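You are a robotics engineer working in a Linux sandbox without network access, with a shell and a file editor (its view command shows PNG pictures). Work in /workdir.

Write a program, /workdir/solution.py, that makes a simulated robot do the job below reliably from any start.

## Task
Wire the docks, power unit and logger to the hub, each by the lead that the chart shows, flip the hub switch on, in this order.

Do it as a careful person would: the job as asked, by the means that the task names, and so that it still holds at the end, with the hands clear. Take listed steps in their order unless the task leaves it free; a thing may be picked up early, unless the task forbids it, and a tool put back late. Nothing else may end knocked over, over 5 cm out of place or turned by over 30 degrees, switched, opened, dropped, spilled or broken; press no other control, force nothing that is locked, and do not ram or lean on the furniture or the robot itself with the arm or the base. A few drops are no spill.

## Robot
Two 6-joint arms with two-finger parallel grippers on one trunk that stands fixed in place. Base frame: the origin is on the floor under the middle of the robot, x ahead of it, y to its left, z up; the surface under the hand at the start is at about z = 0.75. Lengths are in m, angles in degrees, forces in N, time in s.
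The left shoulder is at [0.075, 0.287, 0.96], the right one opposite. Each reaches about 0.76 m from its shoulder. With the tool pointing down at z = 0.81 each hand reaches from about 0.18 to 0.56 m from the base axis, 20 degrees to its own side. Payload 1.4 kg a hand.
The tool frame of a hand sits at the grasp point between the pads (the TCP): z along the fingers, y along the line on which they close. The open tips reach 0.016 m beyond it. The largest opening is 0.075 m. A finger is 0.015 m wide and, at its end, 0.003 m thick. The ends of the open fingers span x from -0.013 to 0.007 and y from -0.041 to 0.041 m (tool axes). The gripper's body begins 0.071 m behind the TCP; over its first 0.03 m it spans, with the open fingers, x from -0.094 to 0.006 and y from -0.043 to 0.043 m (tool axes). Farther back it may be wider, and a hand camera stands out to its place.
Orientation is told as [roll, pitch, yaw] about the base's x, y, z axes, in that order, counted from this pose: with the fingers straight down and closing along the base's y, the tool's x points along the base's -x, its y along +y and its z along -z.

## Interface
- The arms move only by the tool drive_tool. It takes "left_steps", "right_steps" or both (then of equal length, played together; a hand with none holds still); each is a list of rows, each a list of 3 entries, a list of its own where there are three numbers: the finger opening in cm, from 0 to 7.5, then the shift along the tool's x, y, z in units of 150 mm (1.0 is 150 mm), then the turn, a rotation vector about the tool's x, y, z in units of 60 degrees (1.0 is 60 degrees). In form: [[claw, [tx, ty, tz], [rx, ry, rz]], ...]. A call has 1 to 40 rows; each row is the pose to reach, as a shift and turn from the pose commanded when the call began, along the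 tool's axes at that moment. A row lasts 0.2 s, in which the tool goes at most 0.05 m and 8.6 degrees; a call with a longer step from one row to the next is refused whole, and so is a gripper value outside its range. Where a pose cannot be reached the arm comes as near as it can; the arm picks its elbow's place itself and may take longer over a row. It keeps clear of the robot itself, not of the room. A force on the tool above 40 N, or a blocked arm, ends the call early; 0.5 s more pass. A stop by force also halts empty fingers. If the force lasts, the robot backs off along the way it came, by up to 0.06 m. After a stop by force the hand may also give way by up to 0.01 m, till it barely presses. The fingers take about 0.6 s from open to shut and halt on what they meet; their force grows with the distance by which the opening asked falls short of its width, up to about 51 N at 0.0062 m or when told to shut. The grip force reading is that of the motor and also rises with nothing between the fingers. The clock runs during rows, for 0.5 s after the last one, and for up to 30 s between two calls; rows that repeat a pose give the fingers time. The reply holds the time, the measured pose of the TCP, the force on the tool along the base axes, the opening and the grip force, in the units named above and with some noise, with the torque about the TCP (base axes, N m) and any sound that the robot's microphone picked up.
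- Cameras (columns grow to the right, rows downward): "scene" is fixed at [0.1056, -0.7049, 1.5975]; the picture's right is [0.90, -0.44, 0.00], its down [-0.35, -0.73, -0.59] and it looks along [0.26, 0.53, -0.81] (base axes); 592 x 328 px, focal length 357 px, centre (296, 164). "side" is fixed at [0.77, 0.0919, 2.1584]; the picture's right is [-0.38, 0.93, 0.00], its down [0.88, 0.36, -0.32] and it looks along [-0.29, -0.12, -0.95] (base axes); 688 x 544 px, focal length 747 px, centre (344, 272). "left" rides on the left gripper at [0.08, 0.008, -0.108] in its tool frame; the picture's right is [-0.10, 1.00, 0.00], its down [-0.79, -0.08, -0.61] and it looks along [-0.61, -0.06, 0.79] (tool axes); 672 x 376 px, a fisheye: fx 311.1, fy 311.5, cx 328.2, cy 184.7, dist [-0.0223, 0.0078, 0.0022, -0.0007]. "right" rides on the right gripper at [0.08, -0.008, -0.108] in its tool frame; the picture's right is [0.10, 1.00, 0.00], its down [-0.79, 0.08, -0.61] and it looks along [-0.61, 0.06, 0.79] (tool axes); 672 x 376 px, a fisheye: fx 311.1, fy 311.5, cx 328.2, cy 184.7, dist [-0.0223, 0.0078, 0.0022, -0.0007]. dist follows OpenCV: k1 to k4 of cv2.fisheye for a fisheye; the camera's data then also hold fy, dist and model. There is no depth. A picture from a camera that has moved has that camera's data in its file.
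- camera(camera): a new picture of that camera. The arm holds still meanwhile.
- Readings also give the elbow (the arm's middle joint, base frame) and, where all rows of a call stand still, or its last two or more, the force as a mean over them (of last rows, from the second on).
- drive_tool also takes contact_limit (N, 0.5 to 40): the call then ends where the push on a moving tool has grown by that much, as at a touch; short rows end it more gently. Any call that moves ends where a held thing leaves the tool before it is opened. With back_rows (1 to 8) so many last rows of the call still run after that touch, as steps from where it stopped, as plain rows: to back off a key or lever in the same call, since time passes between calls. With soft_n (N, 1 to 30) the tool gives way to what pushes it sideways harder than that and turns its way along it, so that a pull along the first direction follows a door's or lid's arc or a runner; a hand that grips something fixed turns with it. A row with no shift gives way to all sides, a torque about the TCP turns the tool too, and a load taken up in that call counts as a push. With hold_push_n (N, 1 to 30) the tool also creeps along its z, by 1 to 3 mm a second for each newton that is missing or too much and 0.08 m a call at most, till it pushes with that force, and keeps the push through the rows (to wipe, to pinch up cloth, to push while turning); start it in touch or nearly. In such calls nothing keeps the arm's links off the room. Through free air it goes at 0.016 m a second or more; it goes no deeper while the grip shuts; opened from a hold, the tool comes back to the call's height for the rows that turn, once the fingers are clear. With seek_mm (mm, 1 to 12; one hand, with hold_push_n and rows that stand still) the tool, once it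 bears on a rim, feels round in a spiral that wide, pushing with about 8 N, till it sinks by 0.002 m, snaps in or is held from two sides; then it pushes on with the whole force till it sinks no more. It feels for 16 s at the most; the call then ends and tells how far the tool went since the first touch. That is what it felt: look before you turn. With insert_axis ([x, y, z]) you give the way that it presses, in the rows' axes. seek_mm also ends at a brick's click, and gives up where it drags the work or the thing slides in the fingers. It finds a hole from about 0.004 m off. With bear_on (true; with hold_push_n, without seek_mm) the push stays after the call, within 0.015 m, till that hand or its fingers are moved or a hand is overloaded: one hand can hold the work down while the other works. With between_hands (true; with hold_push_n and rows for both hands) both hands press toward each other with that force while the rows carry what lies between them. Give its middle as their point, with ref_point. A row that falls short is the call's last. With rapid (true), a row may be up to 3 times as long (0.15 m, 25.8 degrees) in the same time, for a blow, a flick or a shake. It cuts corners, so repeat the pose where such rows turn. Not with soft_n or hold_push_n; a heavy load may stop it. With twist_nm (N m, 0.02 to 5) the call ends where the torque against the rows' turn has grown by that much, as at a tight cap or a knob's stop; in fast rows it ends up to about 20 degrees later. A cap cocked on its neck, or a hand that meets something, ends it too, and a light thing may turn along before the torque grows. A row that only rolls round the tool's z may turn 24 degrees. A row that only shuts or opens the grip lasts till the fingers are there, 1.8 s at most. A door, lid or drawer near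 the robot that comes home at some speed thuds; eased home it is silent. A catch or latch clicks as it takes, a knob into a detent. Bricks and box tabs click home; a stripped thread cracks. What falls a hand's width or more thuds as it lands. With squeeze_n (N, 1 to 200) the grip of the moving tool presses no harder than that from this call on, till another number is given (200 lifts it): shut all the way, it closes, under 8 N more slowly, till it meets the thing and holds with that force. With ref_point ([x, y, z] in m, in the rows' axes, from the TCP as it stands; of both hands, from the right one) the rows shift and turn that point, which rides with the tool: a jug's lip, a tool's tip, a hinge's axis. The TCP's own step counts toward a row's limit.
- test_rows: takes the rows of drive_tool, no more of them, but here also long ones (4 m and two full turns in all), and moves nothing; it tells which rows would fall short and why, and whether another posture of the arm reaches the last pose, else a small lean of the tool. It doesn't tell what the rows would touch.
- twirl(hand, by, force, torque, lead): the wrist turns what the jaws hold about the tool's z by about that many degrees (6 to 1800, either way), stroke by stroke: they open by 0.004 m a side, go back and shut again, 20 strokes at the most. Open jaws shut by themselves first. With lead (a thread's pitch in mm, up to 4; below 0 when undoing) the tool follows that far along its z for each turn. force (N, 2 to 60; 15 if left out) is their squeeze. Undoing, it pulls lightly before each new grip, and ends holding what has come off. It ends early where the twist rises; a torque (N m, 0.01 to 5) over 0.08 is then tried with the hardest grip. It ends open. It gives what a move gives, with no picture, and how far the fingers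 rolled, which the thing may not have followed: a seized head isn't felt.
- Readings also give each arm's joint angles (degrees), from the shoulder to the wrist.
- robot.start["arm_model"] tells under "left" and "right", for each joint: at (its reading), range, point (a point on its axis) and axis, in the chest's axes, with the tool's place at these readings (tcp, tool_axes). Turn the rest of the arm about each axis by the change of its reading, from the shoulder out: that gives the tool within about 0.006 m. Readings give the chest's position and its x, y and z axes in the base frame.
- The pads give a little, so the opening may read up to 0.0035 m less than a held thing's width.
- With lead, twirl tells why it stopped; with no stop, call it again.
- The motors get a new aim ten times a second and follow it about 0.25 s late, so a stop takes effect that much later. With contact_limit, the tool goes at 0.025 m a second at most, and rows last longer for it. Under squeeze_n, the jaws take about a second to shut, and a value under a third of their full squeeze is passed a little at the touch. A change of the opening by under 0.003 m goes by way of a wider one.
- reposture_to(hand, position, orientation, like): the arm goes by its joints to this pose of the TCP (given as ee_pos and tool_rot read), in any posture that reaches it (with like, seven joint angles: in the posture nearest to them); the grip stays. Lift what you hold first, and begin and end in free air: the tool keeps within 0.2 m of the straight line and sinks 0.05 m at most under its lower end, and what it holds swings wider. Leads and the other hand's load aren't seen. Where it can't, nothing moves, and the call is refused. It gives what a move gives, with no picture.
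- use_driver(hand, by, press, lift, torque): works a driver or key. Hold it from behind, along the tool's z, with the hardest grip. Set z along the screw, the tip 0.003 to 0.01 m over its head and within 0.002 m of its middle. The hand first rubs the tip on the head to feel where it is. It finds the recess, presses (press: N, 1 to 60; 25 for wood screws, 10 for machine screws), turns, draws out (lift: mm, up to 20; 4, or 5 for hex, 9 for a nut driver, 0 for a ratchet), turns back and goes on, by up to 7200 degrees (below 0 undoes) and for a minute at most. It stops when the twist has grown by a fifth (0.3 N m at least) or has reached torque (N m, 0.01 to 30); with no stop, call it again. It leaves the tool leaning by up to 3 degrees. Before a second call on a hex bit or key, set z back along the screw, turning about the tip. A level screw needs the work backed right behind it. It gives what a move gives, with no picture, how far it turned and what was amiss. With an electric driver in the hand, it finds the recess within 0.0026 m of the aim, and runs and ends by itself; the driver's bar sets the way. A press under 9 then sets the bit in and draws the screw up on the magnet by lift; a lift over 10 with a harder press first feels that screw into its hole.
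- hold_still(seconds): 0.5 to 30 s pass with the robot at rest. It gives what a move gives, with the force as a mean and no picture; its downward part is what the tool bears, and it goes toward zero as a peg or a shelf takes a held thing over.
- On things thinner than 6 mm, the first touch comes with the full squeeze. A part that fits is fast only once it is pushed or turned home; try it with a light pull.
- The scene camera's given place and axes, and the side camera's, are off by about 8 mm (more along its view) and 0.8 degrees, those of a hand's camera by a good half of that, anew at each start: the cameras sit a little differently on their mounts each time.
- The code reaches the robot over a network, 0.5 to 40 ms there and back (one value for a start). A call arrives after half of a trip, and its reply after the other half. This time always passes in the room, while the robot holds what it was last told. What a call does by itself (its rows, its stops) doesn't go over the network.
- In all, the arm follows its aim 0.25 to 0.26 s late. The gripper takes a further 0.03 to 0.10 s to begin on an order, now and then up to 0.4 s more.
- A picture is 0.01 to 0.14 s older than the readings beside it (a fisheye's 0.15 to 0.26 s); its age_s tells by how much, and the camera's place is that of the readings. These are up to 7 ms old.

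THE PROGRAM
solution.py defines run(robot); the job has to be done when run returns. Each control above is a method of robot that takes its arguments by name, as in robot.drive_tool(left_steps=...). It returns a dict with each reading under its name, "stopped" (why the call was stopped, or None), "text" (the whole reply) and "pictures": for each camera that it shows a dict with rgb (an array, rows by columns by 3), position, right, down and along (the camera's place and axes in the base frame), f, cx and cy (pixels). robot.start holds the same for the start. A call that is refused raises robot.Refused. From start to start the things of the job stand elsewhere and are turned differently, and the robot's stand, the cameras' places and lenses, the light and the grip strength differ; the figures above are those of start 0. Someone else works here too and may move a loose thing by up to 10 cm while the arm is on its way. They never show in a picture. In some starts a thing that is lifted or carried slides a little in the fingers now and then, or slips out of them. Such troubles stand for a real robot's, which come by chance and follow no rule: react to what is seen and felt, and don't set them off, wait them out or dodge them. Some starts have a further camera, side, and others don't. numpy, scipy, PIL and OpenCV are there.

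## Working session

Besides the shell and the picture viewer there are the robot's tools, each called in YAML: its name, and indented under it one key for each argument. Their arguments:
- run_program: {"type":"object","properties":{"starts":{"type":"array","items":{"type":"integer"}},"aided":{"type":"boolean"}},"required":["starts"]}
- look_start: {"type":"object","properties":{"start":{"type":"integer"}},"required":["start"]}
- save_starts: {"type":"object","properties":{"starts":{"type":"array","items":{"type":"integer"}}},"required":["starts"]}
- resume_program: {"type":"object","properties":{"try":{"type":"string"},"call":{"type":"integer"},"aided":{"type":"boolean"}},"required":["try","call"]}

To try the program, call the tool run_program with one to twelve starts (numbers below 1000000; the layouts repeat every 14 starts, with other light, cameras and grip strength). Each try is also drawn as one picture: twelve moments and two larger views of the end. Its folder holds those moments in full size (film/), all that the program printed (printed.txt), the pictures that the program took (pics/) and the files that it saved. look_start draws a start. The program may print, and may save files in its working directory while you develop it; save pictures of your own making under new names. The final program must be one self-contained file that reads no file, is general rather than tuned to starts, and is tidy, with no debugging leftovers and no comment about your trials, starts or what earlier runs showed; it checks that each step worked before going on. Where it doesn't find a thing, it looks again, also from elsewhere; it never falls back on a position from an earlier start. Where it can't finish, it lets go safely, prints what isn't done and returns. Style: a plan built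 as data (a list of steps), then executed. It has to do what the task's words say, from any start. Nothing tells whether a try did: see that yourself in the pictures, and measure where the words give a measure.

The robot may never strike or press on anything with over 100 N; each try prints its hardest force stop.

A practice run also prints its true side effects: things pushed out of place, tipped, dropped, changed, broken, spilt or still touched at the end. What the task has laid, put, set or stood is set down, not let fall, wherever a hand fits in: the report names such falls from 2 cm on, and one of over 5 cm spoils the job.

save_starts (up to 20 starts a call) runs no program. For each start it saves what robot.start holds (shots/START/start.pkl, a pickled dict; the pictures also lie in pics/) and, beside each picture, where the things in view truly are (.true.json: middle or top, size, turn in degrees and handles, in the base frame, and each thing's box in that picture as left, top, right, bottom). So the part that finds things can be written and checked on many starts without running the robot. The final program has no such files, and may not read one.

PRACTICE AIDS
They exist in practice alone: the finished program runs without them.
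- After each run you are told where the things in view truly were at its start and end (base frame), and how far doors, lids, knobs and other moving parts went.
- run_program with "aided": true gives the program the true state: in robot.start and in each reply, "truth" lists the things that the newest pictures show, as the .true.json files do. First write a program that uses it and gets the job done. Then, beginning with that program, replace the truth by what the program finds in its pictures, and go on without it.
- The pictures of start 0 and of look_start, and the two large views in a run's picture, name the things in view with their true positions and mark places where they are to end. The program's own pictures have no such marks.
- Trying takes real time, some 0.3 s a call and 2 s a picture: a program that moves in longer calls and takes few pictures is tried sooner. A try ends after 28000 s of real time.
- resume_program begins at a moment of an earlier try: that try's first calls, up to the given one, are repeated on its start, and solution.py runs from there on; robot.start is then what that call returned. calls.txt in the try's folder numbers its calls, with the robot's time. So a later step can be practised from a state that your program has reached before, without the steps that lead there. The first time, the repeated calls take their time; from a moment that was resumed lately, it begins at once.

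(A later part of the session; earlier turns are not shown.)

```bash
cd /workdir; cat src/e_arm.py
```

```text
# ---------------------------------------------------------------- the arms

JOINT_LOW = np.array([-148, -88, 2, -88, 20, -118.0])
JOINT_HIGH = np.array([173, 118, 175, 88, 160, 118.0])
STIFFNESS = np.array([80, 80, 80, 11, 10, 10.0])
SHOULDER = {hand: np.array([0.06, 0.3 * SIDE[hand], 0.96]) for hand in HANDS}
UPPER_ARM, FOREARM, WRIST = 0.264, np.array([0.245, 0, 0.06]), 0.074
WRIST_TO_TCP = np.array([0.044, 0, 0.1663])
LINK_MASS = np.array([1.5, 1.0, 0.47, 0.4, 0.75])
LENS = np.array([0.08, 0, -0.108])
PAD = np.array([-0.002, 0, 0.008])
GAZE = np.array([-0.37, 0, 0.93])
FINGERTIP = np.array([0.0056, 0.0016, 0.0124])
TRUNK = np.array([[-0.2, -0.41, 0.795, 0.147, 0.41, 0.845], [-0.04, -0.04, 0, 0.04, 0.04, 2],
                  [0, 0.26, 0.8, 0.1, 0.34, 1], [0, -0.34, 0.8, 0.1, -0.26, 1]])
LEDGE = TRUNK[:1] + [0, 0, 0, 0.04, 0, 0.025]  # what the trunk may hide from a camera
OPEN = 0.075
MOST_ROWS = 21  # keeps the turn within one call under half a circle
FENCE = 0.56  # the arms keep this near to the hub on either side
NOWHERE = np.array([[9, 9, -9.0]])


def chain(hand, q):
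    """The joints' points and axes, and the tool's pose, at the joint angles q."""
    s, q = SIDE[hand], np.moveaxis(q, -1, 0)
    frame, points, axes = Pose(np.broadcast_to(SHOULDER[hand], q.shape[1:] + (3,))), [], []
    for axis, angle, link in ((-s * Z, q[0], 0.02 * X), (Y, q[1], UPPER_ARM * Z), (Y, q[2] - 90, FOREARM),
                              (Y, q[3], WRIST * X), (s * Z, q[4] - 90, 0 * X), (-s * X, q[5], 0 * X)):
        points.append(frame.p)
        axes.append(frame.R @ axis)
        turn = frame.R @ about(axis, angle)
        frame = Pose(frame.p + turn @ link, turn)
    turn = frame.R @ np.column_stack([-Z, Y, X])
    return np.stack(points, -2), np.stack(axes, -2), Pose(frame.p + turn @ WRIST_TO_TCP, turn)


def joints_for(hand, tool):
    """The joint angles for a tool pose, and the length by which the arm could reach farther."""
    s = SIDE[hand]
    x, y, z = np.moveaxis(tool @ -WRIST_TO_TCP - SHOULDER[hand], -1, 0)
    heading = np.arctan2(y, x)
    R = spin(-heading[..., None] * Z) @ tool.R
    swing, pitch = np.arcsin(np.clip(R[..., 1, 2], -1, 1)), np.arctan2(-R[..., 2, 2], R[..., 0, 2])
    out, up = np.hypot(x, y) - 0.02 - WRIST * np.cos(pitch), z + WRIST * np.sin(pitch)
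    a, b, span = UPPER_ARM, norm(FOREARM), np.hypot(out, up)
    elbow = np.arccos(np.clip((span ** 2 - a * a - b * b) / (2 * a * b), -1, 1))
    upper = np.arctan2(up, out) + np.arctan2(b * np.sin(elbow), a + b * np.cos(elbow))
    fore = upper - elbow - np.arctan2(FOREARM[2], FOREARM[0])
    rolled = spin(-swing[..., None] * Z) @ spin(-pitch[..., None] * Y) @ R
    roll = np.arctan2(rolled[..., 1, 0], -rolled[..., 2, 0])
    q = np.stack([-s * heading, np.pi / 2 - upper, upper - fore, pitch + fore, np.pi / 2 + s * swing, -s * roll], -1)
    return np.degrees(q), a + b - span


def wrist_turn(hand, q):
    """The tool's rotation at the joint angles q. The sign of its quaternion tells a whole turn from none."""
    s, q = SIDE[hand], q.T
    return (Rotation.from_euler("ZY", np.stack([-s * q[0], q[1:4].sum(0) - 90], -1), degrees=True)
            * Rotation.from_euler("ZXY", np.stack([s * (q[4] - 90), -s * q[5], 0 * q[5] + 90], -1), degrees=True))


def gravity_torques(points, axes, tool):
    centres = np.stack([points[..., 1:3, :].mean(-2), points[..., 2:4, :].mean(-2), points[..., 4, :],
                        points[..., 4, :], tool @ [-0.04, 0, -0.11]], -2)
    moments = np.cross(centres[..., None, :, :] - points[..., None, :], -9.81 * Z) * LINK_MASS[:, None]
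    return (np.triu(np.ones((6, 5)), -1) * dot(moments, axes[..., None, :])).sum(-1)


class Calibration:
    """Where a hand truly is on the bench, learned from what its camera sees of the devices.

    The terms: the camera's shift and turn on its mount, each joint's offset, each joint's sag
    for a newton metre, and the shift and turn of the arm's foot.
    """

    SPREAD = np.array([0.004, 0.004, 0.007] + [0.007] * 3 + [0.03] * 6 + [1e-6, 0.001, 0.002, 0.006, 0.006, 1e-6]
                      + [0.07, 0.07, 0.004] + [0.003, 0.003, 0.015])
    SLACK = np.diag([0.0004 ** 2] * 3 + [0.0015 ** 2] * 3)

    def __init__(self, hand, mount):
        self.hand, self.mount = hand, mount
        self.terms = np.zeros(len(self.SPREAD))
        self.covariance = np.diag(self.SPREAD ** 2)
        self.sightings, self.tips = [], (np.zeros((0, len(self.terms))), np.zeros(0))

    def foot(self):
        """The base frame as this arm has it, on the bench."""
        root, turn = SHOULDER[self.hand], spin(self.terms[21:])
        return Pose(root - turn @ root + self.terms[18:21] - WORK_AREA, turn)

    def lens(self):
        """The camera's pose in the tool's frame."""
        return self.mount @ Pose(self.terms[:3], spin(self.terms[3:6]))

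    def misreading(self, q):
        return np.degrees(self.terms[6:12] + self.terms[12:18] * gravity_torques(*chain(self.hand, q)))

    def tool(self, q):
        """The true pose at the joint readings q."""
        return self.foot() @ chain(self.hand, q + self.misreading(q))[2]

    def joints(self, tool):
        """The joint readings at a true pose."""
        q = joints_for(self.hand, self.foot().inv() @ tool)[0]
        return q - self.misreading(q)

    def room(self, tool):
        """Degrees left to the nearest limit of a joint, or of the reach."""
        q, spare = joints_for(self.hand, self.foot().inv() @ tool)
        q = q - np.degrees(self.terms[6:12])
        return np.minimum(np.minimum(q - JOINT_LOW, JOINT_HIGH - q).min(-1), 700 * spare)

    def camera(self, q):
        """The camera's true pose, and how it changes with the terms."""
        points, axes, tool = chain(self.hand, q)
        torques = gravity_torques(points, axes, tool)[..., None, :]
        camera, foot = self.tool(q) @ self.lens(), self.foot()
        points, axes = foot @ points, axes @ foot.R.T
        levers = camera.p[..., None, :] - points
        slope = np.zeros(q.shape + self.terms.shape)
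        slope[..., :3, :3] = slope[..., 3:, 3:6] = camera.R
        slope[..., 6:12] = np.concatenate([np.cross(axes, levers), axes], -1).swapaxes(-1, -2)
        slope[..., 12:18] = slope[..., 6:12] * torques
        slope[..., 18:] = np.eye(6)
        slope[..., :3, 21:] = np.cross(np.eye(3), levers[..., :1, :]).swapaxes(-1, -2)
        return camera, slope

    def learn(self, q, camera, information):
        doubt = np.linalg.inv(0.5 * information + np.eye(6)) + self.SLACK
        self.sightings.append((q, camera, np.linalg.inv(doubt)))
        self.solve()

    def learn_tips(self, pictures, gap):
        """Ties the camera to the fingertips, which stay dark in all its pictures while the rest changes."""
        light, picture = np.exp(np.max([picture.log.mean(-1) for picture in pictures], 0)), pictures[0]
        tips = (FINGERTIP + gap / 2 * Y) * [[1, 1, 1], [1, -1, 1]]
        expected, found = picture.project(tips, self.lens()), []
        for x, y in np.rint(expected).astype(int) - 14:
            patch = cv2.resize(light[y:y + 29, x:x + 29], None, fx=4, fy=4, interpolation=cv2.INTER_CUBIC)
            dark = patch < (np.percentile(patch, 5) + np.percentile(patch[:40], 30)) / 2
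            labels = cv2.connectedComponents(dark.astype(np.uint8))[1]
            rows, columns = np.nonzero(labels == np.bincount(labels[dark]).argmax())
            found.append(np.array([columns[rows < rows.min() + 8].mean(), rows.min()]) / 4 + [x, y] - 0.375)
        miss = (found - expected).ravel()
        note('tips', miss.round(1))  #D
        if np.abs(miss).max() < 10 and np.abs(miss[:2] - miss[2:]).max() < 4:
            moved = (self.lens() @ Pose().nudged(1e-5 * np.eye(6))).inv() @ tips
            slope = np.zeros((4, len(self.terms)))
            slope[:, :6] = (picture.project(moved, Pose()) - expected).reshape(6, 4).T / 1e-5
            self.tips = slope / 0.8, (miss + slope @ self.terms) / 0.8
            self.solve()

    def solve(self):
        tip_slope, tip_places = self.tips
        prior = np.diag(self.SPREAD ** -2.0) + tip_slope.T @ tip_slope
        postures, cameras, weights = zip(*self.sightings)
        postures, cameras, weights = np.array(postures), Pose.join(cameras), np.array(weights)
        for _ in range(3):
            model, slope = self.camera(postures)
            miss = model.minus(cameras)
            surprise = np.einsum("ni,nij,nj->n", miss, weights, miss) * (len(postures) > 4)
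            weighted = slope.swapaxes(1, 2) @ weights / (1 + surprise / 30)[:, None, None]
            self.covariance = np.linalg.inv((weighted @ slope).sum(0) + prior)
            pull = np.einsum("nij,nj->i", weighted, miss) + prior @ self.terms - tip_places @ tip_slope
            self.terms = self.terms - self.covariance @ pull


class Hand:
    """A hand's shape in its tool frame at one opening: fingers, body, motor and camera."""

    END = ((0.007, 0.016, 0.003), (-0.007, 0.016, 0.003), (-0.013, 0.013, 0.003))
    SEEN_END = ((0.002, 0.0155, 0.002), (-0.006, 0.0155, 0.002))
    KINK = ((0.006, -0.01, 0.006), (-0.028, -0.01, 0.005))
    ROOT = ((0.007, -0.058, 0.028), (-0.07, -0.058, 0.02))

    def __init__(self, gap):
        def fingers(profile, spacing):
            return [Solid([[x, s * (gap / 2 + y), z] for x, z, thick in profile for y in (0, thick)], spacing)
                    for s in (1, -1)]

        camera = np.vstack([box_corners(LENS - [0.008, 0.018, 0.026], LENS + [0.02, 0.018, 0.006]),
                            box_corners((-0.012, -0.004, -0.124), (-0.01, 0.004, -0.114))])
        rest = fingers(self.KINK + self.ROOT, 0.025) + [
            Solid(box_corners((-0.097, -0.046, -0.1), (0.008, 0.046, -0.058)), 0.035),
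            Solid(box_corners((-0.075, -0.032, -0.2), (-0.012, 0.032, -0.1)), 0.05), Solid(camera, 0.04)]
        self.solids = fingers(self.END + self.KINK, 0.007) + rest
        self.seen = fingers(self.SEEN_END + self.KINK, 0.01) + rest
        self.points = np.concatenate([solid.points for solid in self.solids])
        self.sides = np.repeat([1, -1, 1, -1, 0, 0, 0], [len(solid.points) for solid in self.solids])[:, None]
        self.balls = np.array([[x, s * y, z, radius] for s in (1, -1) for x, y, z, radius in (
            (-0.004, gap / 2 + 0.002, 0.004, 0.013), (-0.015, gap / 2 + 0.004, -0.022, 0.021),
            (-0.028, gap / 2 + 0.008, -0.048, 0.028), (-0.018, 0.022, -0.08, 0.033), (-0.072, 0.022, -0.08, 0.033))]
            + [[-0.044, 0, -0.125, 0.04], [-0.044, 0, -0.17, 0.042], [0.03, 0, -0.12, 0.02], [0.085, 0, -0.117, 0.028]])

    def distance(self, points):
        return np.min([solid.distance(points) for solid in self.solids], 0)


@lru_cache(None)
def hand_of_millimetres(gap):
    return Hand(gap / 1000)


def hand_shape(gap):
    return hand_of_millimetres(round(1000 * gap))


class Arm:
    """One arm. Poses are true ones on the bench; aim is the commanded pose as the robot reads it."""

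    WRIST_BALLS = [11, 14, 15, 16, 17, 18, 19]
    HOOKS = [0, 5, 13]  # the balls of the fingertips and the camera
    BULKY = ~np.isin(np.arange(22), [0, 1, 2, 5, 6, 7])  # all balls but those of the fingers

    def __init__(self, rig, hand):
        self.rig, self.hand = rig, hand
        self.aim, self.opening = self.read, min(self.gap, OPEN)
        self.load, self.sag, self.resting, self.failures = None, np.zeros(6), False, []
        self.model = Calibration(hand, self.read.inv() @ Picture(rig.robot.start["pictures"][hand]).given)

    def reading(self, name):
        return self.rig.readings[f"{self.hand}_{name}"]

    @property
    def read(self):
        turn = Rotation.from_euler("xyz", self.reading("tool_rot"), degrees=True).as_matrix()
        return Pose(self.reading("ee_pos"), turn @ DOWN)

    @property
    def gap(self):
        return self.reading("finger_gap")

    @property
    def q(self):
        return joints_for(self.hand, self.read)[0]

    @property
    def aim_q(self):
        return joints_for(self.hand, self.aim)[0]

    @property
    def pose(self):
        return self.model.tool(self.q)

    @property
    def other(self):
        return self.rig.arms[OTHER[self.hand]]

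    def winding(self, plugs, grips):
        """360 where the arm, with these grips, has turned a plug once more than its pose tells; else 0."""
        wrist = wrist_turn(self.hand, self.model.joints(plugs @ grips))
        return 360 * (dot(wrist.as_quat(), (plugs.rotation() * grips.rotation()).as_quat()) < 0)

    def twist(self):
        """The twist of the lead in hand, but for a constant."""
        plug = self.pose @ self.load.pose
        return self.load.twists(plug) + self.winding(plug, self.load.pose.inv())

    def rows(self, reads):
        steps = self.aim.inv() @ reads
        return {self.hand + "_steps": [[100 * self.opening, list(p / 0.15), list(turn / 60)]
                                       for p, turn in zip(steps.p, np.degrees(rotvec(steps.R)))]}

    def drive(self, postures, step=0.04, pressing=False):
        """Goes through these joint postures, each in one row or more; returns what the robot said."""
        rows, last = [], self.aim_q
        for q in np.clip(postures, np.minimum(JOINT_LOW, last), np.maximum(JOINT_HIGH, last)):
            path = chain(self.hand, np.linspace(last, q, 9))[2]
            change = path[1:].minus(path[:-1])
            count = int(8 * max(norm(change[:, :3]).max() / step, np.degrees(norm(change[:, 3:]).max()) / 8)) + 1
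            rows += list(np.linspace(last, q, count + 1)[1:])
            last = q
        said, self.resting = "", self.resting and not rows
        for first in range(0, len(rows), MOST_ROWS):
            reads = chain(self.hand, np.array(rows[first:first + MOST_ROWS]))[2]
            short = re.search(r"\(row (\d+): ([^;]*)", self.rig.call("test_rows", **self.rows(reads))["text"])
            if short:
                if "other arm" not in short[2]:
                    self.failures += [(rows[first + int(short[1]) - 1], 12)] * 2
                raise Obstructed(f"the {self.hand} arm cannot go there: {short[2]}")
            before, pops = self.load and self.twist(), self.rig.pops
            sunk = self.load and self.load.sunk(self.pose @ self.load.pose)
            start, reply = self.pose.p, self.rig.call("drive_tool", **self.rows(reads))
            said += reply["text"]
            self.aim = self.read if reply["stopped"] else reads[-1]
            if sunk:
                self.rig.pops = max(self.rig.pops - 1, pops)  # one pop is that of the plug in hand
            if self.rig.pops > pops:
                self.rig.popped_at = min(start, self.pose.p, key=lambda point: -self.rig.thicket(point)) * [1, 1, 0.3]
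            if self.load:
                self.load.twist = wrapped(self.load.twist + self.twist() - before, 720)
                self.load.follow(self.pose @ self.load.pose)
            if reply["stopped"] and not (pressing and "blocked" in reply["stopped"]):
                raise Trouble(reply["stopped"])
        return said

    def grip(self, opening, rows=2, **squeeze):
        self.opening = opening
        if self.rig.call("drive_tool", **self.rows(Pose.join([self.aim] * rows)), **squeeze)["stopped"]:
            self.aim = self.read
        return self.gap

    def balls(self, q):
        """Balls that cover the hand and the arm: their middles and radii."""
        joints, axes, tool = chain(self.hand, q + np.degrees(self.model.terms[6:12]))
        hand, motor = hand_shape(max(self.opening, 0.012)).balls, joints[..., 4, :] + 0.055 * SIDE[self.hand] * axes[..., 4, :]
        links = [motor] + [joints[..., a, :] + share * (joints[..., a + 1, :] - joints[..., a, :])
                           for a, share in ((3, 0), (2, 0.75), (2, 0.5), (2, 0.25), (2, 0), (1, 0.5), (1, 0))]
        middles = np.concatenate([tool @ hand[:, :3], np.stack(links, -2)], -2)
        return self.model.foot() @ middles, np.concatenate([hand[:, 3], np.full(len(links), 0.045)])

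    def crowding(self, q, lead=NOWHERE):
        """A cost for nearing the trunk, the fence, the standing leads, a loose lead, and postures that failed."""
        middles, radii = self.balls(q)
        trunk = (box_distance(self.model.foot().inv() @ middles, TRUNK) - radii)[..., :-3].min(-1)
        fence = (np.abs(middles[..., 1]) + radii)[..., :-3].max(-1) - FENCE
        cost = np.minimum(np.maximum(0.032 - trunk, 0) / 0.01, 3) ** 2 + (np.maximum(fence, 0) / 0.01) ** 2
        for points, margin, weight in ((self.rig.cords, 0.01, 50), (lead, 0.015, 150)):
            cost = cost + weight * np.maximum(margin + radii - ball_distance(middles, points, 0), 0).max(-1)
        cost = cost + 6 * self.rig.thicket(middles[..., self.HOOKS, :]).max(-1)
        return cost + sum(3 * np.exp(-dot(q - failed, q - failed) / width ** 2) for failed, width in self.failures)

    def risk(self, q, alone=False, lead=NOWHERE):
        """A cost for nearing anything; over 10 is a touch."""
        return self.nearness(q, alone) + self.crowding(q, lead)

    def nearness(self, q, alone=False):
        """The part of the risk that comes from the table, the devices and the other arm."""
        middles, radii = self.balls(q)
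        gaps = np.minimum(middles[..., 2], box_distance(middles, self.rig.boxes))
        if not alone:
            others, sizes = self.other.balls(self.other.q)
            gaps = np.minimum(gaps, ball_distance(middles, others, sizes + 0.01 * self.BULKY) - 0.01 * self.BULKY)
        return 10 * (np.maximum(0.03 - (gaps - radii).min(-1), 0) / 0.03) ** 3

    def way_out(self):
        """Postures that draw the empty fingers back along their own line, out of any loop of a lead, as far as there is room."""
        backs = np.linspace(0, 0.16, 9)
        lifts = np.repeat([0, 0.4, 1], 5)[:, None]
        leans = np.tile([0 * X, X, -X, Y, -Y], (3, 1))[:, None]
        ways = self.model.tool(self.aim_q).backed(backs).shifted((lifts * np.maximum(backs - 0.04, 0))[..., None] * Z)
        ways = ways @ Pose(R=spin(3.5 * backs[:, None] * leans))
        q = self.model.joints(ways)
        near, crowd = self.nearness(q), self.crowding(q)
        free = (self.model.room(ways) > 1) & (near < max(near[0, 0], 3) + 0.5) & (crowd < crowd[0, 0] + 3)
        caught = 0.6 * self.rig.thicket(ways.p) + np.maximum(0.11 - ball_distance(ways.p, self.rig.lead, 0), 0)
        costs = np.where(np.cumprod(free | (backs == 0), 1), caught + 0.01 * backs + 0.015 * (lifts + norm(leans)), np.inf)
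        way, end = np.unravel_index(costs.argmin(), costs.shape)
        note(self.hand, 'way out', way, end, mm(caught[way, [0, end]]))  #D
        return q[way, 1:end + 1]

    def back_off(self):
        with suppress(Obstructed):
            self.drive(self.way_out(), 0.025)

    def travel(self, tool):
        """Goes to a pose through free air, by the best of many ways."""
        goal, count = self.model.joints(tool), 120
        if not self.load:
            self.back_off()
        for scatter in (1, 1.5, 2):
            start = self.aim_q
            shares = (RANDOM.uniform(0, 0.5, (count, 2)) + [0, 0.5])[..., None]
            detour = RANDOM.normal([-0.015, 0, 0.06], 0.05, (count, 1, 3)) + RANDOM.normal(0, 0.025, (count, 2, 3))
            vias = self.model.tool(start + shares * (goal - start))
            vias = vias.shifted(detour * np.linspace(0, 1.5 * scatter, count)[:, None, None])
            ways = np.concatenate([np.tile(start, (count, 1, 1)), self.model.joints(vias), np.tile(goal, (count, 1, 1))], 1)
            path = np.linspace(ways[:, :-1], ways[:, 1:], 7, axis=2).reshape(count, -1, 6)
            near, tools = self.nearness(path), self.model.tool(path)
            if self.load:
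                near = near + self.load.strain(tools @ self.load.pose)
            risks = near + self.crowding(path, NOWHERE if self.load else self.rig.lead)
            lengths = norm(np.diff(tools.p, axis=1)) + 0.002 * np.abs(np.diff(path, axis=1)).max(-1)
            costs = (lengths * (3 + 10 * risks[:, 1:])).sum(1) + risks.max(1)
            costs[(self.model.room(vias).min(1) < 1) | (near.max(1) > max(10, near[0, [0, -1]].max() + 1))] = np.inf
            best = costs.argmin()
            note(self.hand, 'travel', mm(tool.p), best, round(costs[best], 1), risks[best, [0, -1]].round(1), round(risks[best].max(), 1))  #D
            if np.isfinite(costs[best]):
                with suppress(Obstructed):
                    self.drive([*ways[best, 1:], *self.shaken(goal)[3:]], 0.03 if self.load else 0.04)
                    self.sag = np.zeros(6)
                    return
        self.failures.append((goal, 20))
        raise Trouble(f"the {self.hand} arm has no free way")

    def viewpoint(self, target, distance, liking, alone):
        """The cost and pose of the best free place to see the target from; liking judges lines of sight."""
        count = 2500
        turns = tool_axes(RANDOM.uniform(-150, 150, count), RANDOM.uniform(-40, 70, count))
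        farther, aside = RANDOM.uniform(0, 0.8, count) ** 2, RANDOM.normal(0, 0.12, count)
        gaze = unit(GAZE + aside[:, None] * Y) * distance * (1 + farther[:, None])
        tools = Pose(target - (turns @ (LENS + gaze)[..., None])[..., 0], turns)
        keep = self.model.room(tools) > 4
        if not keep.any():
            return np.inf, None
        tools, other = tools[keep], self.other.pose.inv()
        q, sights = self.model.joints(tools), unit(target - tools @ LENS)
        targets, base = np.tile(target, (len(q), 1)), self.model.foot().inv()
        blocked = hidden(targets, tools @ LENS, self.rig.boxes) | hidden(base @ targets, base @ (tools @ LENS), LEDGE)
        for solid in () if alone else hand_shape(self.other.gap).seen:
            blocked |= solid.hit(other @ target, -sights @ other.R.T) < distance
        costs = (self.risk(q, alone, self.rig.lead) + 5 * blocked + 0.005 * np.abs(q - self.aim_q).max(-1) - liking(sights)
                 + 3 * (farther + aside ** 2)[keep] + 0.3 * np.abs(tools.x[:, 1]))
        return costs.min(), tools[costs.argmin()]

    @staticmethod
    def shaken(q, shake=1.0):
        """Postures that die away round q, so that the joints' friction lets them come to rest there."""
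        return [q + shake * size * np.array([1, 1, 1, 2, 2, 2]) for size in (0.5, -0.4, 0.3, -0.2, 0.1, 0)]

    def line(self, end, spacing=0.015):
        start = self.model.tool(self.aim_q)
        change = end.minus(start)
        shares = np.linspace(0, 1, int(norm(change[:3]) / spacing) + 2)[1:, None]
        return list(self.model.joints(start.nudged(shares * change)))

    def slide(self, tool, step=0.02):
        """Goes straight to a pose."""
        return self.drive(self.line(tool, step), 1.1 * step)

    def settle(self, tool, within=0.001, shake=1.0, point=PAD, tries=4):
        """Brings a point of the tool to rest as at this pose, making up for the joints' sag and friction."""
        goal, errors = self.model.joints(tool), []
        for k in range(tries):
            q = goal + self.sag
            self.drive(self.line(self.model.tool(q)) + self.shaken(q, shake), 0.02)
            errors.append(mm(self.pose @ point - tool @ point))  #D
            if norm(self.pose @ point - tool @ point) < within:
                break
            self.sag = np.clip(self.sag + 0.7 * (goal - self.q), -2.5, 2.5)
        note(self.hand, 'settle', *errors, self.sag.round(2))  #D

    def pressing(self, tool, point, force):
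        """The postures to command so that a point of the tool presses with this force."""
        q = self.model.joints(tool)
        points, axes, _ = chain(self.hand, q)
        foot = self.model.foot()
        levers = (tool @ point)[..., None, :] - foot @ points
        return q + np.degrees(np.cross(axes @ foot.R.T, levers) @ force / STIFFNESS)

    def rest(self):
        """Goes out of the way, up in front of its shoulder. If the other hand bars that, it goes first."""
        def go(arm):
            if not arm.resting:
                arm.travel(arm.model.foot() @ Pose([0.29, 0.33 * SIDE[arm.hand], 1.0], tool_axes(0, 5)))
            arm.resting = True

        try:
            go(self)
        except Trouble:
            if self.other.load:
                raise
            go(self.other)
            go(self)

    def look(self):
        """A picture from the hand's camera, placed on the bench as well as the devices allow."""
        picture = Picture(self.rig.call("camera", camera=self.hand)["pictures"][self.hand])
        q = joints_for(self.hand, picture.given @ self.model.mount.inv())[0]
        guess, slope = self.model.camera(q)
        picture.pose = guess
        for solid in hand_shape(self.gap).seen[:5]:
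            picture.cover(solid, self.model.tool(q), ["black"], 0.001)
        for solid in hand_shape(self.other.gap).seen:
            picture.cover(solid, self.other.pose, ["black"], 0.001)
        picture.cover(box_solid(*LEDGE[0]), self.model.foot(), PAINT)
        doubt = slope @ self.model.covariance @ slope.T + 4 * self.model.SLACK
        stage = min((len(self.model.sightings) + 2) // 3, 2)
        starts = guess.nudged(RANDOM.multivariate_normal(np.zeros(6), doubt, 30) * (np.arange(30) > 0)[:, None])
        if stage == 0:
            match_bench(picture, doubt)
            starts = Pose().nudged(RANDOM.normal(size=(60, 6)) * ([0.002] * 3 + [0.025] * 2 + [0.005])) @ picture.pose
        fits = []
        for picture.pose in starts[:2] if stage == 2 else starts:
            fits.append((*fit_camera(picture, guess, doubt, [10, 7, 5, 4, 3, 2, 2][stage:]), picture.pose))
        agree, share, information, picture.pose = max(fits, key=lambda fit: fit[0])
        picture.quality = agree, round(share, 2)  #D
        picture.guess = guess  #D
        if agree >= (60, 50, 25)[stage] and share > (0.72, 0.62, 0.5)[stage]:
            pull = np.linalg.solve(doubt, picture.pose.minus(guess))
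            alone = picture.pose.nudged(np.linalg.solve(information + np.linalg.inv(20 * doubt), pull))
            self.model.learn(q, alone, information)
        else:
            picture.pose = guess
        picture.tool = picture.pose @ self.model.lens().inv()
        for box, colours in zip(self.rig.boxes, self.rig.paints):
            picture.cover(box_solid(*box), Pose(), colours, 0.001)
        return picture


class Rig:
    """The robot with its newest readings, and what is in its way: boxes, standing leads and the loose lead."""

    def __init__(self, robot):
        self.robot, self.readings = robot, dict(robot.start)
        self.arms = {hand: Arm(self, hand) for hand in HANDS}
        self.boxes, self.paints, self.cords, self.lead = FIXTURES, FIXTURE_PAINT, NOWHERE, NOWHERE
        self.spans = NOWHERE[None, [0, 0]] * [[1], [-1]]  # both ends of each standing lead
        self.pops, self.popped_at = 0, np.zeros(3)  # how many plugs were heard to come out, and where the hand was then

    def thicket(self, points):
        """How deep these points are in the space that the standing leads could reach."""
        return np.maximum(CORD + 0.01 - norm(points[..., None, None, :] - self.spans).sum(-1).min(-1), 0)

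    def call(self, name, **arguments):
        try:
            reply = getattr(self.robot, name)(**arguments)
        except self.robot.Refused as refusal:
            raise Trouble(f"{name} was refused: {refusal}")
        self.readings.update(reply)
        self.pops += sum(sounds.count("pop") for sounds in re.findall("heard:.*", reply["text"]))
        return reply
```

```bash
cd /workdir; cat src/dbg.py; cat src/f_plan.py
```

```text
# ---- development aids
import pickle, os, time, glob, traceback
np.set_printoptions(precision=4,suppress=True,linewidth=250)
cv2.setNumThreads(1)
COUNT=[0]; T0=time.time(); GLANCE=[True]; SHOWS=[0]
_call=Rig.call
def _logged(self,name,**a):
    if COUNT[0]>3300: raise SystemExit
    r=_call(self,name,**a); COUNT[0]+=1
    if not isinstance(self.robot,Fake):
        with open('log.pkl','ab') as f: pickle.dump((COUNT[0],name,a,{k:v for k,v in r.items() if k!='pictures' or name=='camera'}),f)
        if name=='test_rows' and 'short' in r['text']: note('   test:',extra(r)[:160])
        if name!='camera' and name!='test_rows' and extra(r).strip(' |'): note('   robot:',extra(r)[:300])
    return r
Rig.call=_logged
class Fake:
    Refused=KeyError
    def __init__(s,start): s.start=pickle.load(open(f'/workdir/shots/{start}/start.pkl','rb')) if isinstance(start,int) else start
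    def camera(s,camera): return s.next
def extra(r): return ' | '.join(l for l in r['text'].split('\n') if not l.startswith(('left_','right_','chest','clock','stops so far')) and 'joints allow' not in l)
def mm(v): return np.round(np.asarray(v,float)*1000,1)
def tw(v): return f'{mm(v[:3])}mm {np.round(np.degrees(v[3:]),1)}deg'
def desc(P): return f'{mm(P@MIDDLE)} yaw {np.degrees(np.arctan2(-P.z[0],P.z[1])):.1f} dip {-np.degrees(np.arcsin(P.z[2])):.1f} roll {np.degrees(np.arcsin(P.x[2])):.1f}'
def note(*a):
    with open('notes.txt','a') as f: print(f'[{COUNT[0]} {time.time()-T0:.0f}s]',*[str(x).replace('np.float64','').replace('np.float32','').replace('np.int64','') for x in a],file=f)
def draw_plug(im,pic,cam,plug,pose,sc=1,off=(0,0),col=(0,255,255)):
    eye=pose.inv()@cam.p
    for (a,b,n1,n2),cr in zip(plug.edges,plug.crease):
        f1,f2=(eye-a)@n1>0,(eye-a)@n2>0
        if f1!=f2 or (f1 and cr):
            px=(pic.project(pose@np.array([a,b]),cam)-off+.5)*sc-.5
            cv2.line(im,*[tuple(np.rint(p*8).astype(int).tolist()) for p in px],col,1,cv2.LINE_AA,3)
def crop_plug(pic,cam,plug,pose,half=55,sc=2,raw=False):
    c=np.rint(pic.project(pose@MIDDLE,cam)).astype(int).clip(-50,750); off=c-half
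    im=cv2.warpAffine(pic.rgb[...,::-1],np.float32([[sc,0,(-off[0]+.5)*sc-.5],[0,sc,(-off[1]+.5)*sc-.5]]),(2*half*sc,)*2,flags=cv2.INTER_CUBIC)
    if not raw: draw_plug(im,pic,cam,plug,pose,sc,off,(255,0,255))
    return im
_vinit=View.__init__
def _vi(self,picture,colour,place,origin=Pose(),slack=0.0007,in_hand=False):
    _vinit(self,picture,colour,place,origin,slack,in_hand); self.args=(colour,place,(np.array(origin.p),np.array(origin.R)),slack)
View.__init__=_vi
_pinit=Picture.__init__
def _pi(self,data): _pinit(self,data); self.data={k:v for k,v in data.items()}
Picture.__init__=_pi
def show(name,views,plug,pose,guess):
    os.makedirs('show',exist_ok=True); SHOWS[0]+=1; P=lambda p:(np.array(p.p),np.array(p.R))
    pickle.dump(([(v.picture.data,P(v.picture.pose),v.picture.depth.astype(np.float16),v.picture.behind[v.args[0]],v.args) for v in views],plug.name,P(pose),P(guess)),open(f'show/{COUNT[0]:04d}_{SHOWS[0]:03d}_{name}.pkl','wb'))
    im=np.hstack([crop_plug(v.picture,v.camera,plug,pose) for v in views])
    cv2.putText(im,f'{COUNT[0]} {name}',(2,12),0,0.45,(255,255,255),1); cv2.imwrite(f'show/{COUNT[0]:04d}_{SHOWS[0]:03d}_{name}.png',im)
def glance(rig,name):
    if not GLANCE[0]: return
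    os.makedirs('glance',exist_ok=True)
    im=rig.call('camera',camera='scene')['pictures']['scene']['rgb'][...,::-1].copy()
    cv2.putText(im,f'{COUNT[0]} {name}',(2,12),0,0.45,(0,255,255),1); cv2.imwrite(f'glance/{COUNT[0]:04d}_{name}.png',im)
def job_state(job):
    rig=job.rig; P=lambda p:(np.array(p.p),np.array(p.R))
    return dict(arms={h:(a.model.terms,a.model.covariance,[(q,*P(c),w) for q,c,w in a.model.sightings],P(a.model.mount),P(a.aim),a.opening,a.model.tips,a.resting) for h,a in rig.arms.items()},
        lead=rig.lead,arches=job.arches,readings={k:v for k,v in rig.readings.items() if k not in('pictures','truth')},
        seated={s:(l.colour,l.plug.name,l.far,P(seat),l.fast) for s,(l,seat) in job.seated.items()})
def save_state(job):
    job.rig.call('hold_still',seconds=0.5); pickle.dump(job_state(job),open(f'state_{len(job.seated)}_{COUNT[0]}.pkl','wb'))
    if len(job.seated)>=UNTIL[0]: raise SystemExit
PLUGS={p.name:p for p in (USB_A,USB_B,USB_C,BARREL)}
UNTIL=[99]
def restore(job,name,planner=True):
    d=pickle.load(open(name,'rb')); rig=job.rig
    for h,(t,c,s,mount,aim,op,tips,resting) in d['arms'].items():
        a=rig.arms[h]; a.aim,a.opening,a.resting=Pose(*aim),op,resting
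        m=a.model=Calibration(h,Pose(*mount)); m.terms,m.covariance,m.tips=t,c,tips
        m.sightings=[(q,Pose(cp,cR),w) for q,cp,cR,w in s]
    rig.readings.update(d['readings'])
    if planner: job.planner=Planner(rig)
    rig.lead,job.arches=d.get('lead',NOWHERE),d.get('arches',{})
    for s,(c,n,far,seat,*fast) in d['seated'].items():
        l=Load(rig,c,PLUGS[n],[s]); l.far=far; l.fast=bool(fast and fast[0]); job.seated[s]=l,Pose(*seat)
    job.note_obstacles()
def develop(robot,steps=range(99),resume=None,until=99):
    job=Job(robot); UNTIL[0]=until
    if resume:
        f=glob.glob(f'/workdir/runs/{resume[0]}/state_*_{resume[1]}.pkl')[0]; restore(job,f); COUNT[0]=resume[1]
    for k in steps:
        if k>=len(PLAN): break
        step,*arguments=PLAN[k]; note('=====',k,step,*arguments[:1])
        try:
            getattr(job,step)(*arguments)
            if k==0: save_state(job)
        except SystemExit: break
        except Exception as e:
            note('FAILED',traceback.format_exc()[-1200:] if not isinstance(e,Trouble) else e); print('failed at',k,e); glance(job.rig,'failed'); job.rig.lead=NOWHERE
            job.ends=[e for e in job.ends if e[2] in job.seated]
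            try: job.empty_hands()
            except Exception as e: note('FAILED again',e)
        if job.holder: break
    import resource; print('seated',len(job.seated),'calls',COUNT[0],'time',round(time.time()-T0),'cpu',round(time.process_time()),'MB',resource.getrusage(0).ru_maxrss//1024)
_jinit=Job.__init__
def _ji(self,robot):
    if 'left' not in robot.start.get('pictures',{}): robot.start['pictures']=Fake(0).start['pictures']
    _jinit(self,robot)
Job.__init__=_ji
# ---------------------------------------------------------------- choosing grips
# A plug lies flat but goes in upright, and a hand cannot lean that far at the table. So it is
# mostly passed from hand to hand: one holds the front of its body, the other the rear.
# A grip is the tool's pose in the plug's frame.

SLANTS = np.repeat([35, 45, 58, 72, 90, 108, 123, -52, -70, -90, -115], 4)
TURNS = about(Z, np.tile([0, 90, 180, 270], len(SLANTS) // 4)) @ about(Y, -SLANTS)
STATIONS = np.arange(-0.031, 0.004, 0.002)
CENTRE = len(STATIONS) // 2
PAD_OUTLINE = ConvexHull([corner[:2] for corner in Hand.END + Hand.KINK]).equations
STAND_OFF = 0.06
PLAY = 0.013
SNUG = 0.004
HANDOVER_COST = 2.0
ROUND_PICK_COST = 4.0  # a round plug tends to turn in a grip that was taken on the table
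TAUT = 0.26
SURVEY = np.array([[-0.16, y, 0] for y in (0, 0.2, -0.2, 0.36, -0.36)] + [[0.03, y, 0] for y in (0, 0.25, -0.25)])


def grip_gap(plug, grips):
    return np.where(np.abs(grips.y[..., 0]) > 0.75, *plug.size)


def contact(plug, grips):
    """Points on the two sides that face the pads, in the tool's frame, and which of them the pads cover."""
    across, along = np.meshgrid(np.linspace(-0.42, 0.42, 6), np.linspace(-BODY + 0.0005, -0.0005, 25))
    sides = [np.stack([s + 0 * across, across], -1) for s in (0.5, -0.5)]
    wide, thin = (np.concatenate([np.dstack([side[..., ::order] * plug.size, along]).reshape(-1, 3) for side in sides])
                  for order in (1, -1))
    points = grips.inv() @ np.where((np.abs(grips.y[..., 0]) > 0.75)[..., None, None], wide, thin)
    return points, (points[..., ::2] @ PAD_OUTLINE[:, :2].T + PAD_OUTLINE[:, 2]).max(-1) < 0


def weakness(plug, grips):
    """A cost for the pads covering little of the plug, and for bending its lead."""
    covered = contact(plug, grips)[1]
    share = covered.reshape(covered.shape[:-1] + (2, -1)).mean(-1).min(-1)
    area = share * BODY * np.sqrt(0.009 * (plug.size.sum() - grip_gap(plug, grips)))
    slant = degrees_between(grips.z, Z)
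    return np.where(area > 35e-6, (70e-6 / (area + 1e-9)) ** 2 + (np.maximum(60 - slant, 0) / 30) ** 2, np.inf)


def hand_points(tools, gaps):
    shape = hand_shape(0)
    return tools @ (shape.points + shape.sides * Y * np.asarray(gaps)[..., None, None] / 2)


def above_table(tools, openings):
    """The tool poses, lifted as far as needed to keep the fingers out of the table."""
    tips = tools @ (np.array([[x, s, z] for x, z, _ in Hand.END + Hand.KINK for s in (0.5, -0.5)])
                    * np.stack(np.broadcast_arrays(1, np.asarray(openings) + 0.004, 1), -1)[..., None, :])
    return tools.shifted(np.maximum(-tips[..., 2].min(-1), 0)[..., None] * Z)


def clearance(tools, gaps, boxes):
    """The hand's distance from the table and the devices, less what its turn may be off by."""
    points, lever = hand_points(tools, gaps), norm(hand_shape(0).points - PAD)
    above = np.where(lever > 0.04, points[..., 2], 1)
    return (np.minimum(above, box_distance(points, boxes[boxes[:, 5] > 0.01])) - 0.04 * lever).min(-1)


def hands_apart(plug, one, two):
    """The least distance between two hands on one plug, while either comes or goes; two holds many grips."""
    least = np.inf
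    for still, moving in ((one, two), (two, one)):
        shut, other = (float(np.ravel(grip_gap(plug, grip))[0]) - 0.001 for grip in (still, moving))
        for gap, back in ((other, 0), (other + PLAY, 0), (other + PLAY, 0.015), (other + PLAY, 0.04)):
            between = still.inv() @ moving.backed(back)
            for place, a, b in ((between, shut, gap), (between.inv(), gap, shut)):
                points = (place @ hand_shape(b).points).astype(np.float32)
                least = np.minimum(least, (hand_shape(a).distance(points) - 0.05 * norm(points - PAD)).min(-1))
    return least


def squeeze(apart):
    return np.where(apart > 0.0005, (np.maximum(0.004 - apart, 0) / 0.002) ** 2, np.inf)


def cramp(room):
    return np.where(room > 3, (8 / np.maximum(room, 3)) ** 2, np.inf)


class Load:
    """A plug to be put into one of these sockets.

    spot is where it is thought to be on the bench, and pose where it is in the hand that holds it.
    far is the other end of its lead, which is either fast in a socket or trails over the table.
    twist is how far the lead has been twisted since the plug was picked up, and moves how often it was moved since.
    doubt is how unsure pose is, and suspect says that the other hand did not find the plug there.
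    strikes are places at which the plug was sought in vain. A lead that was handled no longer lies straight.
    """

    def __init__(self, rig, colour, plug, sockets):
        self.rig, self.colour, self.plug, self.sockets, self.socket = rig, colour, plug, sockets, sockets[0]
        self.spot, self.pose, self.far, self.fast = SURVEY[0], None, None, False
        self.twist, self.moves, self.doubt, self.suspect = 0.0, 0, 2, False
        self.strikes, self.handled = NOWHERE, False

    @property
    def seats(self):
        """The plug's poses in the socket."""
        return Pose(SOCKETS[self.socket], about(Z, np.arange(0, 360, 15 if self.plug.round else 180)) @ DOWN)

    def strike(self, spot, times):
        self.strikes = np.vstack([self.strikes] + [spot] * times)

    def may_lie_at(self, spots):
        near = not self.fast or norm(spots - self.far) < CORD + 0.04
        return (near & (np.abs(spots[..., 0] + 0.06) < 0.27) & (np.abs(spots[..., 1]) < FENCE)
                & (box_distance(spots, self.rig.boxes[self.rig.boxes[:, 5] > 0.01]) > 0.002)
                & ((norm(spots[..., None, :2] - self.strikes[:, :2]) < 0.015).sum(-1) < 3))

    def sunk(self, pose):
        """Whether the plug's tip is down in the socket at this pose."""
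        return norm(pose @ self.plug.tip - SOCKETS[self.socket] + 0.012 * Z) < 0.011

    def follow(self, pose):
        """Notes where the plug is now, and the likely course of its lead."""
        rear, self.spot = pose @ CORD_END, pose.p * [1, 1, 0]
        if not self.fast:
            away = (-pose.z if self.far is None else self.far - rear) * [1, 1, 0]
            self.far = rear * [1, 1, 0] + unit(away) * min(norm(away), np.sqrt(max(TAUT ** 2 - rear[2] ** 2, 1e-4)))
        self.rig.lead = slack_lead(rear, -pose.z, self.far, Z if self.fast else unit((rear - self.far) * [1, 1, 0]))[3:]

    def strain(self, poses):
        """A cost for the plug nearing anything, and for its lead getting taut or being dragged."""
        middles = poses @ MIDDLE
        near = 0.04 - np.minimum(middles[..., 2], box_distance(middles, self.rig.boxes))
        span = norm(poses @ (CORD_END - 0.025 * Z) - self.far - 0.025 * Z) + 0.05
        pull = np.maximum(span - CORD + 0.04, 0)
        return 10 * (np.maximum(near, 0) / 0.025) ** 3 + (10 * (pull / 0.04) ** 2 if self.fast else 4 * pull)

    def twists(self, poses):
        """The lead's twist with the plug at these poses, but for a constant and for whole turns of the arm."""
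        along = unit((poses.p - self.far) * [1, 1, 0])
        untwisted = shortest_turn(along, poses.z) * shortest_turn(Z, along)
        rest = (untwisted.inv() * poses.rotation()).as_quat()
        return np.degrees(2 * np.arctan2(rest[..., 2], rest[..., 3]))

    def kink(self, twist):
        """A cost for twist, which makes the lead throw loops."""
        return np.minimum((twist / 120) ** 4, 15) * (1 if self.fast else 0.25)


class Planner:
    """Finds the cheapest chain of grips from where a plug is to its socket.

    The grips stand in a table with a row for each turn and a column for each station along the plug.
    places are poses of the plug in free air, at which it may pass from hand to hand.
    """

    def __init__(self, rig):
        self.rig, self.blocks = rig, {}
        self.places = Pose(RANDOM.uniform([-0.2, -0.15, 0.09], [-0.05, 0.22, 0.22], (5000, 3)),
                           Rotation.random(5000, random_state=RANDOM).as_matrix())
        self.grips = Pose(STATIONS[:, None] * Z - (TURNS @ PAD)[:, None], TURNS[:, None])
        self.reach = {hand: [self.reach_with(arm, grip) for grip in self.grips[:, CENTRE]] for hand, arm in rig.arms.items()}

    def reach_with(self, arm, grip):
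        """For each of the places: the cost of holding the plug there with this grip, and the arm's winding."""
        return self.hold_cost(arm, self.places @ grip), arm.winding(self.places, grip)

    @staticmethod
    def hold_cost(arm, tools):
        """The cost of a hand being at these poses, and of backing away from them."""
        cost = cramp(np.minimum(arm.model.room(tools), arm.model.room(tools.backed(STAND_OFF))))
        fine = np.isfinite(cost)
        for back in (0, STAND_OFF) if fine.any() else ():
            cost[fine] += 0.5 * arm.risk(arm.model.joints(tools[fine].backed(back)), alone=True)
        return cost

    def picks(self, arm, load, pose, pictures):
        """Ways to pick the plug up: cost, row and column of the grip, tool pose, the plug's width and the play."""
        plug, count = load.plug, 12000
        rows, columns = RANDOM.choice(np.flatnonzero(np.abs(SLANTS) > 50), count), RANDOM.integers(len(STATIONS), size=count)
        level = Pose.from_axes(pose.p, np.cross(Z, pose.z) * np.sign(np.cross(Z, pose.z) @ pose.x + 1e-9), pose.z)
        roll = np.degrees(np.arctan2(level.x @ pose.y, level.x @ pose.x))
        rough = RANDOM.random((2, count)) < 0.4
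        rolls = wrapped(roll, 90) * (1 if plug.round else RANDOM.random(count) ** 0.3)
        slips = rough[0] * RANDOM.normal(0, 14, count)
        skews = rough[1] * RANDOM.normal(0, 25, count)
        tools = pose.turned(about(Z, skews) @ about(pose.z, rolls + slips), MIDDLE) @ self.grips[rows, columns]
        slants = np.degrees(np.arctan2(tools.x @ pose.z, tools.z @ pose.z))
        costs = ((slips / 40 if plug.round else (rolls + slips) / 16) ** 2 + (skews / 18) ** 2
                 + ((slants - SLANTS[rows]) / 5) ** 2 + cramp(arm.model.room(tools)))
        keep = np.flatnonzero(np.isfinite(costs) & (tools.z[:, 2] < -0.4) & (np.abs(tools.y[:, 2]) < 0.6))[:2500]
        if not len(keep):
            return None
        rows, columns, costs, tools = rows[keep], columns[keep], costs[keep], tools[keep]
        points, covered = contact(plug, pose.inv() @ tools)
        widths, plays = 2 * (np.abs(points[..., 1]) * covered).max(1), RANDOM.choice([0.007, 0.01, 0.015], len(keep))
        coming = above_table(tools, widths + plays)
        costs = (costs + (0.015 - plays) / 0.008 + weakness(plug, pose.inv() @ above_table(tools, widths + SNUG))
                 + self.hold_cost_near(arm, coming, widths + plays, self.rig.lead))
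        landing = np.array([[x, s, 0.013] for x in (-0.012, -0.003, 0.006) for s in (-0.5, -0.38, 0.38, 0.5)])
        spots = coming @ (landing * np.stack([1 + 0 * plays, widths + plays + 0.005, 1 + 0 * plays], -1)[:, None])
        others = [[picture.sample(picture.project(spots), picture.likeness(colour)) for picture in pictures]
                  for colour in DOCK_Y if colour != load.colour]
        return costs + np.min(others, 1).max(0).sum(-1), rows, columns, tools, widths, plays

    def hold_cost_near(self, arm, tools, gaps, lead=NOWHERE):
        """As hold_cost, for a hand that works close to the table or the devices."""
        cost = cramp(np.minimum(arm.model.room(tools), arm.model.room(tools.backed(STAND_OFF))))
        fine = np.isfinite(cost)
        if fine.any():
            tools, gaps = tools[fine], np.broadcast_to(gaps, cost.shape)[fine]
            room = np.minimum(clearance(tools, gaps, self.rig.boxes), clearance(tools.backed(0.02), gaps, self.rig.boxes))
            cost[fine] += (np.where(room > -0.001, (np.maximum(0.005 - room, 0) / 0.003) ** 2, np.inf)
                           + arm.crowding(arm.model.joints(tools), lead)
                           + 0.3 * arm.risk(arm.model.joints(tools.backed(STAND_OFF)), True, lead))
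        return cost

    def seating(self, arm, plug, seat, grips):
        """For each grip, the cost of pressing the plug home at this seat."""
        slants = np.degrees(np.arctan2(grips.x[..., 2], grips.z[..., 2]))
        costs, usable = np.full(slants.shape, np.inf), (slants > 20) & (slants < 71)
        if usable.any():
            tools = seat @ grips[usable]
            give = np.abs(arm.pressing(tools, PAD, -14 * Z) - arm.model.joints(tools)).max(-1)
            costs[usable] = (self.hold_cost_near(arm, tools, grip_gap(plug, grips[usable]) + 0.009)
                             + cramp(arm.model.room(tools.shifted(0.04 * Z)))
                             + (np.maximum(give - 6, 0) / (1.8 if plug is USB_B else 2.5)) ** 2)
        return costs

    def block(self, plug, grips, one, two):
        """The cost of nearness between the hands, for all stations of two rows of grips."""
        key = plug.name, one, two
        if key not in self.blocks or len(TURNS) in key:
            count = len(STATIONS)
            shifts = np.arange(1 - count, count)
            apart, far = np.zeros(len(shifts)), np.abs(shifts) > 3
            apart[far] = hands_apart(plug, grips[one, 0], grips[two, 0].shifted(0.002 * shifts[far, None] * Z))
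            self.blocks[key] = squeeze(apart)[np.arange(count) - np.arange(count)[:, None] + count - 1]
        return self.blocks[key]

    def meeting(self, giver, load, grips, rough, detour):
        """The best pose of the plug for passing it between these two grips, and its cost."""
        twists = RANDOM.normal(size=(8, 30, 6)) * ([0.02] * 3 + [0.15] * 3)
        places = Pose.join([self.places[np.argsort(rough)[:30]].nudged(twists * np.linspace(0, 1, 8)[:, None, None])])
        costs, balls = detour(places), []
        for arm, grip in zip((giver, giver.other), grips):
            costs = costs + self.hold_cost(arm, places @ grip)
            balls.append([arm.balls(arm.model.joints(places @ grip.backed(back))) for back in (0, STAND_OFF)])
        for one, two in ((0, 0), (0, 1), (1, 0)):
            for (middles, radii), others in ((balls[0][one], balls[1][two]), (balls[1][two], balls[0][one])):
                gap = (ball_distance(middles[:, Arm.WRIST_BALLS], *others) - radii[Arm.WRIST_BALLS]).min(-1)
                costs = costs + 3 * (np.maximum(0.035 - gap, 0) / 0.03) ** 3
        return costs.min(), places[costs.argmin()]

    def plan(self, load, pose, holder=None, pictures=()):
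        """The next move for a plug at this pose, lying or held, or None: a dict with the arm and what it needs.

        The table of grips gets a row for the present grip. Then all its rows are listed a second time,
        for the same grips with one more whole turn in the lead.
        """
        plug, arms, size = load.plug, self.rig.arms, len(TURNS) + 1
        held = load.pose.inv() if holder else self.grips[0, CENTRE]
        extra = held.shifted((STATIONS - STATIONS[CENTRE])[:, None] * Z)
        grips = Pose(np.concatenate([self.grips.p, extra.p[None]]), np.concatenate([self.grips.R, extra.R[None]]))
        weak = weakness(plug, grips)
        weak[-1] = np.where((np.arange(len(STATIONS)) == CENTRE) & bool(holder), min(weak[-1, CENTRE], 4), np.inf)
        weak = np.vstack([weak, weak])
        offset = load.twist - load.twists(pose) - (holder.winding(pose, held) if holder else 0)

        def twists(poses, winding):
            twist = np.abs(wrapped(offset + load.twists(poses) + winding, 720))
            return np.concatenate([twist, 360 - twist])

        def detour(places):
            turns = places.angle_to(pose) + np.min([places.angle_to(seat) for seat in load.seats], 0)
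            return (load.strain(places) + 0.5 * load.kink(wrapped(offset + load.twists(places))) + (turns / 200) ** 2
                    + 4 * norm(places.p - pose.p) + 2 * norm(places.p - load.seats.p[0]))

        starts, reach, seatings = {}, {}, {}
        for hand, arm in arms.items():
            costs, windings = np.swapaxes(self.reach[hand] + [self.reach_with(arm, held)], 0, 1)
            reach[hand] = np.where(twists(self.places, windings) < 180, np.vstack([costs, costs]), np.inf)
            seatings[hand] = weak + [np.tile(self.seating(arm, plug, seat, grips), (2, 1))
                                     + load.kink(twists(seat, arm.winding(seat, grips[:, CENTRE])))[:, None] for seat in load.seats]
            if arm is holder:
                starts[hand] = weak[-1, [CENTRE]], [size - 1], [CENTRE]
            elif not holder and (picks := self.picks(arm, load, pose, pictures)):
                costs, rows, columns, tools = picks[:4]
                taken = tools @ grips[rows, columns].inv()
                wound = twists(taken, arm.winding(taken, grips[rows, columns]))[:len(rows)] > 180
                starts[hand] = costs, rows + size * wound, *picks[2:]
        detours = detour(self.places)
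        meets = {"left": np.array([(row + detours + reach["right"]).min(1) for row in reach["left"]])}
        meets["right"] = meets["left"].T
        covered = contact(plug, grips)[1].reshape(size, len(STATIONS), 2, 25, 6).any((2, 4))
        ahead = covered.argmax(-1)[:, :, None, None] > 24 - covered[..., ::-1].argmax(-1)
        ahead[-1] = True
        near = np.tile(np.where(ahead | ahead.transpose(2, 3, 0, 1), np.float32(0), np.float32(np.inf)), (2, 1, 2, 1))
        blocked, met = set(), {}
        for _ in range(400):
            to_go = [{hand: seatings[hand].min(0) for hand in HANDS}]
            for _ in range(2):
                to_go.append({hand: ((near + (to_go[-1][OTHER[hand]] + weak).astype(np.float32)).min(3)
                                     + meets[hand][:, None]).min(2) + HANDOVER_COST for hand in HANDS})
            totals = {(passes, hand): start[0] + to_go[passes][hand][start[1], start[2]]
                      + ROUND_PICK_COST * (plug.round and not holder and not passes)
                      for passes in range(3) for hand, start in starts.items()}
            if not totals or min(total.min() for total in totals.values()) > 40:
                break
            passes, first = min(totals, key=lambda key: totals[key].min())
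            choice, known, chain = totals[passes, first].argmin(), len(blocked) + len(met), []
            hand, row, column = first, starts[first][1][choice], starts[first][2][choice]
            for left in range(passes - 1, -1, -1):
                onward = to_go[left][OTHER[hand]] + weak + meets[hand][row][:, None]
                next_row, next_column = np.unravel_index((near[row, column] + onward).argmin(), weak.shape)
                one, two, key = row % size, next_row % size, (row, next_row)[::SIDE[hand]]
                if (one, two) not in blocked:
                    blocked |= {(one, two), (two, one)}
                    block = self.block(plug, grips, one, two)
                    near[one::size, :, two::size], near[two::size, :, one::size] = block[:, None], block.T[:, None]
                elif key not in met:
                    meets["left"][key], met[key] = self.meeting(
                        arms[hand], load, (grips[one, column], grips[two, next_column]),
                        detours + reach[hand][row] + reach[OTHER[hand]][next_row], detour)
                chain.append({"place": met.get(key), "grips": grips[two], "station": next_column, "onward": onward[next_row]})
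                chain[-1]['say'] = (hand, (np.r_[SLANTS, 0][one], one % 4, mm(STATIONS[column])), (np.r_[SLANTS, 0][two], two % 4, mm(STATIONS[next_column])), near[row, column][next_row, next_column].round(1), meets[hand][row, next_row].round(1), weak[next_row, next_column].round(1))  #D
                hand, row, column = OTHER[hand], next_row, next_column
            if len(blocked) + len(met) == known:
                move = {"arm": arms[first], "passes": chain, "seat": load.seats[seatings[hand][:, row, column].argmin()]}
                move.update(zip(("tool", "width", "play"), (values[choice] for values in starts[first][3:])))
                note('plan', first, passes, round(totals[passes, first].min(), 1), 'start', round(starts[first][0][choice], 1), 'seat', round(seatings[hand][:, row, column].min(), 1), 'twist', round(load.twist), round(twists(move["seat"], arms[hand].winding(move["seat"], grips[:, CENTRE]))[row]), len(blocked) // 2, len(met), *[str(c['say']) for c in chain])  #D
                return move
        note('no plan', len(blocked) // 2, len(met), {k: round(v.min(), 1) for k, v in totals.items()})  #D
        return None
```

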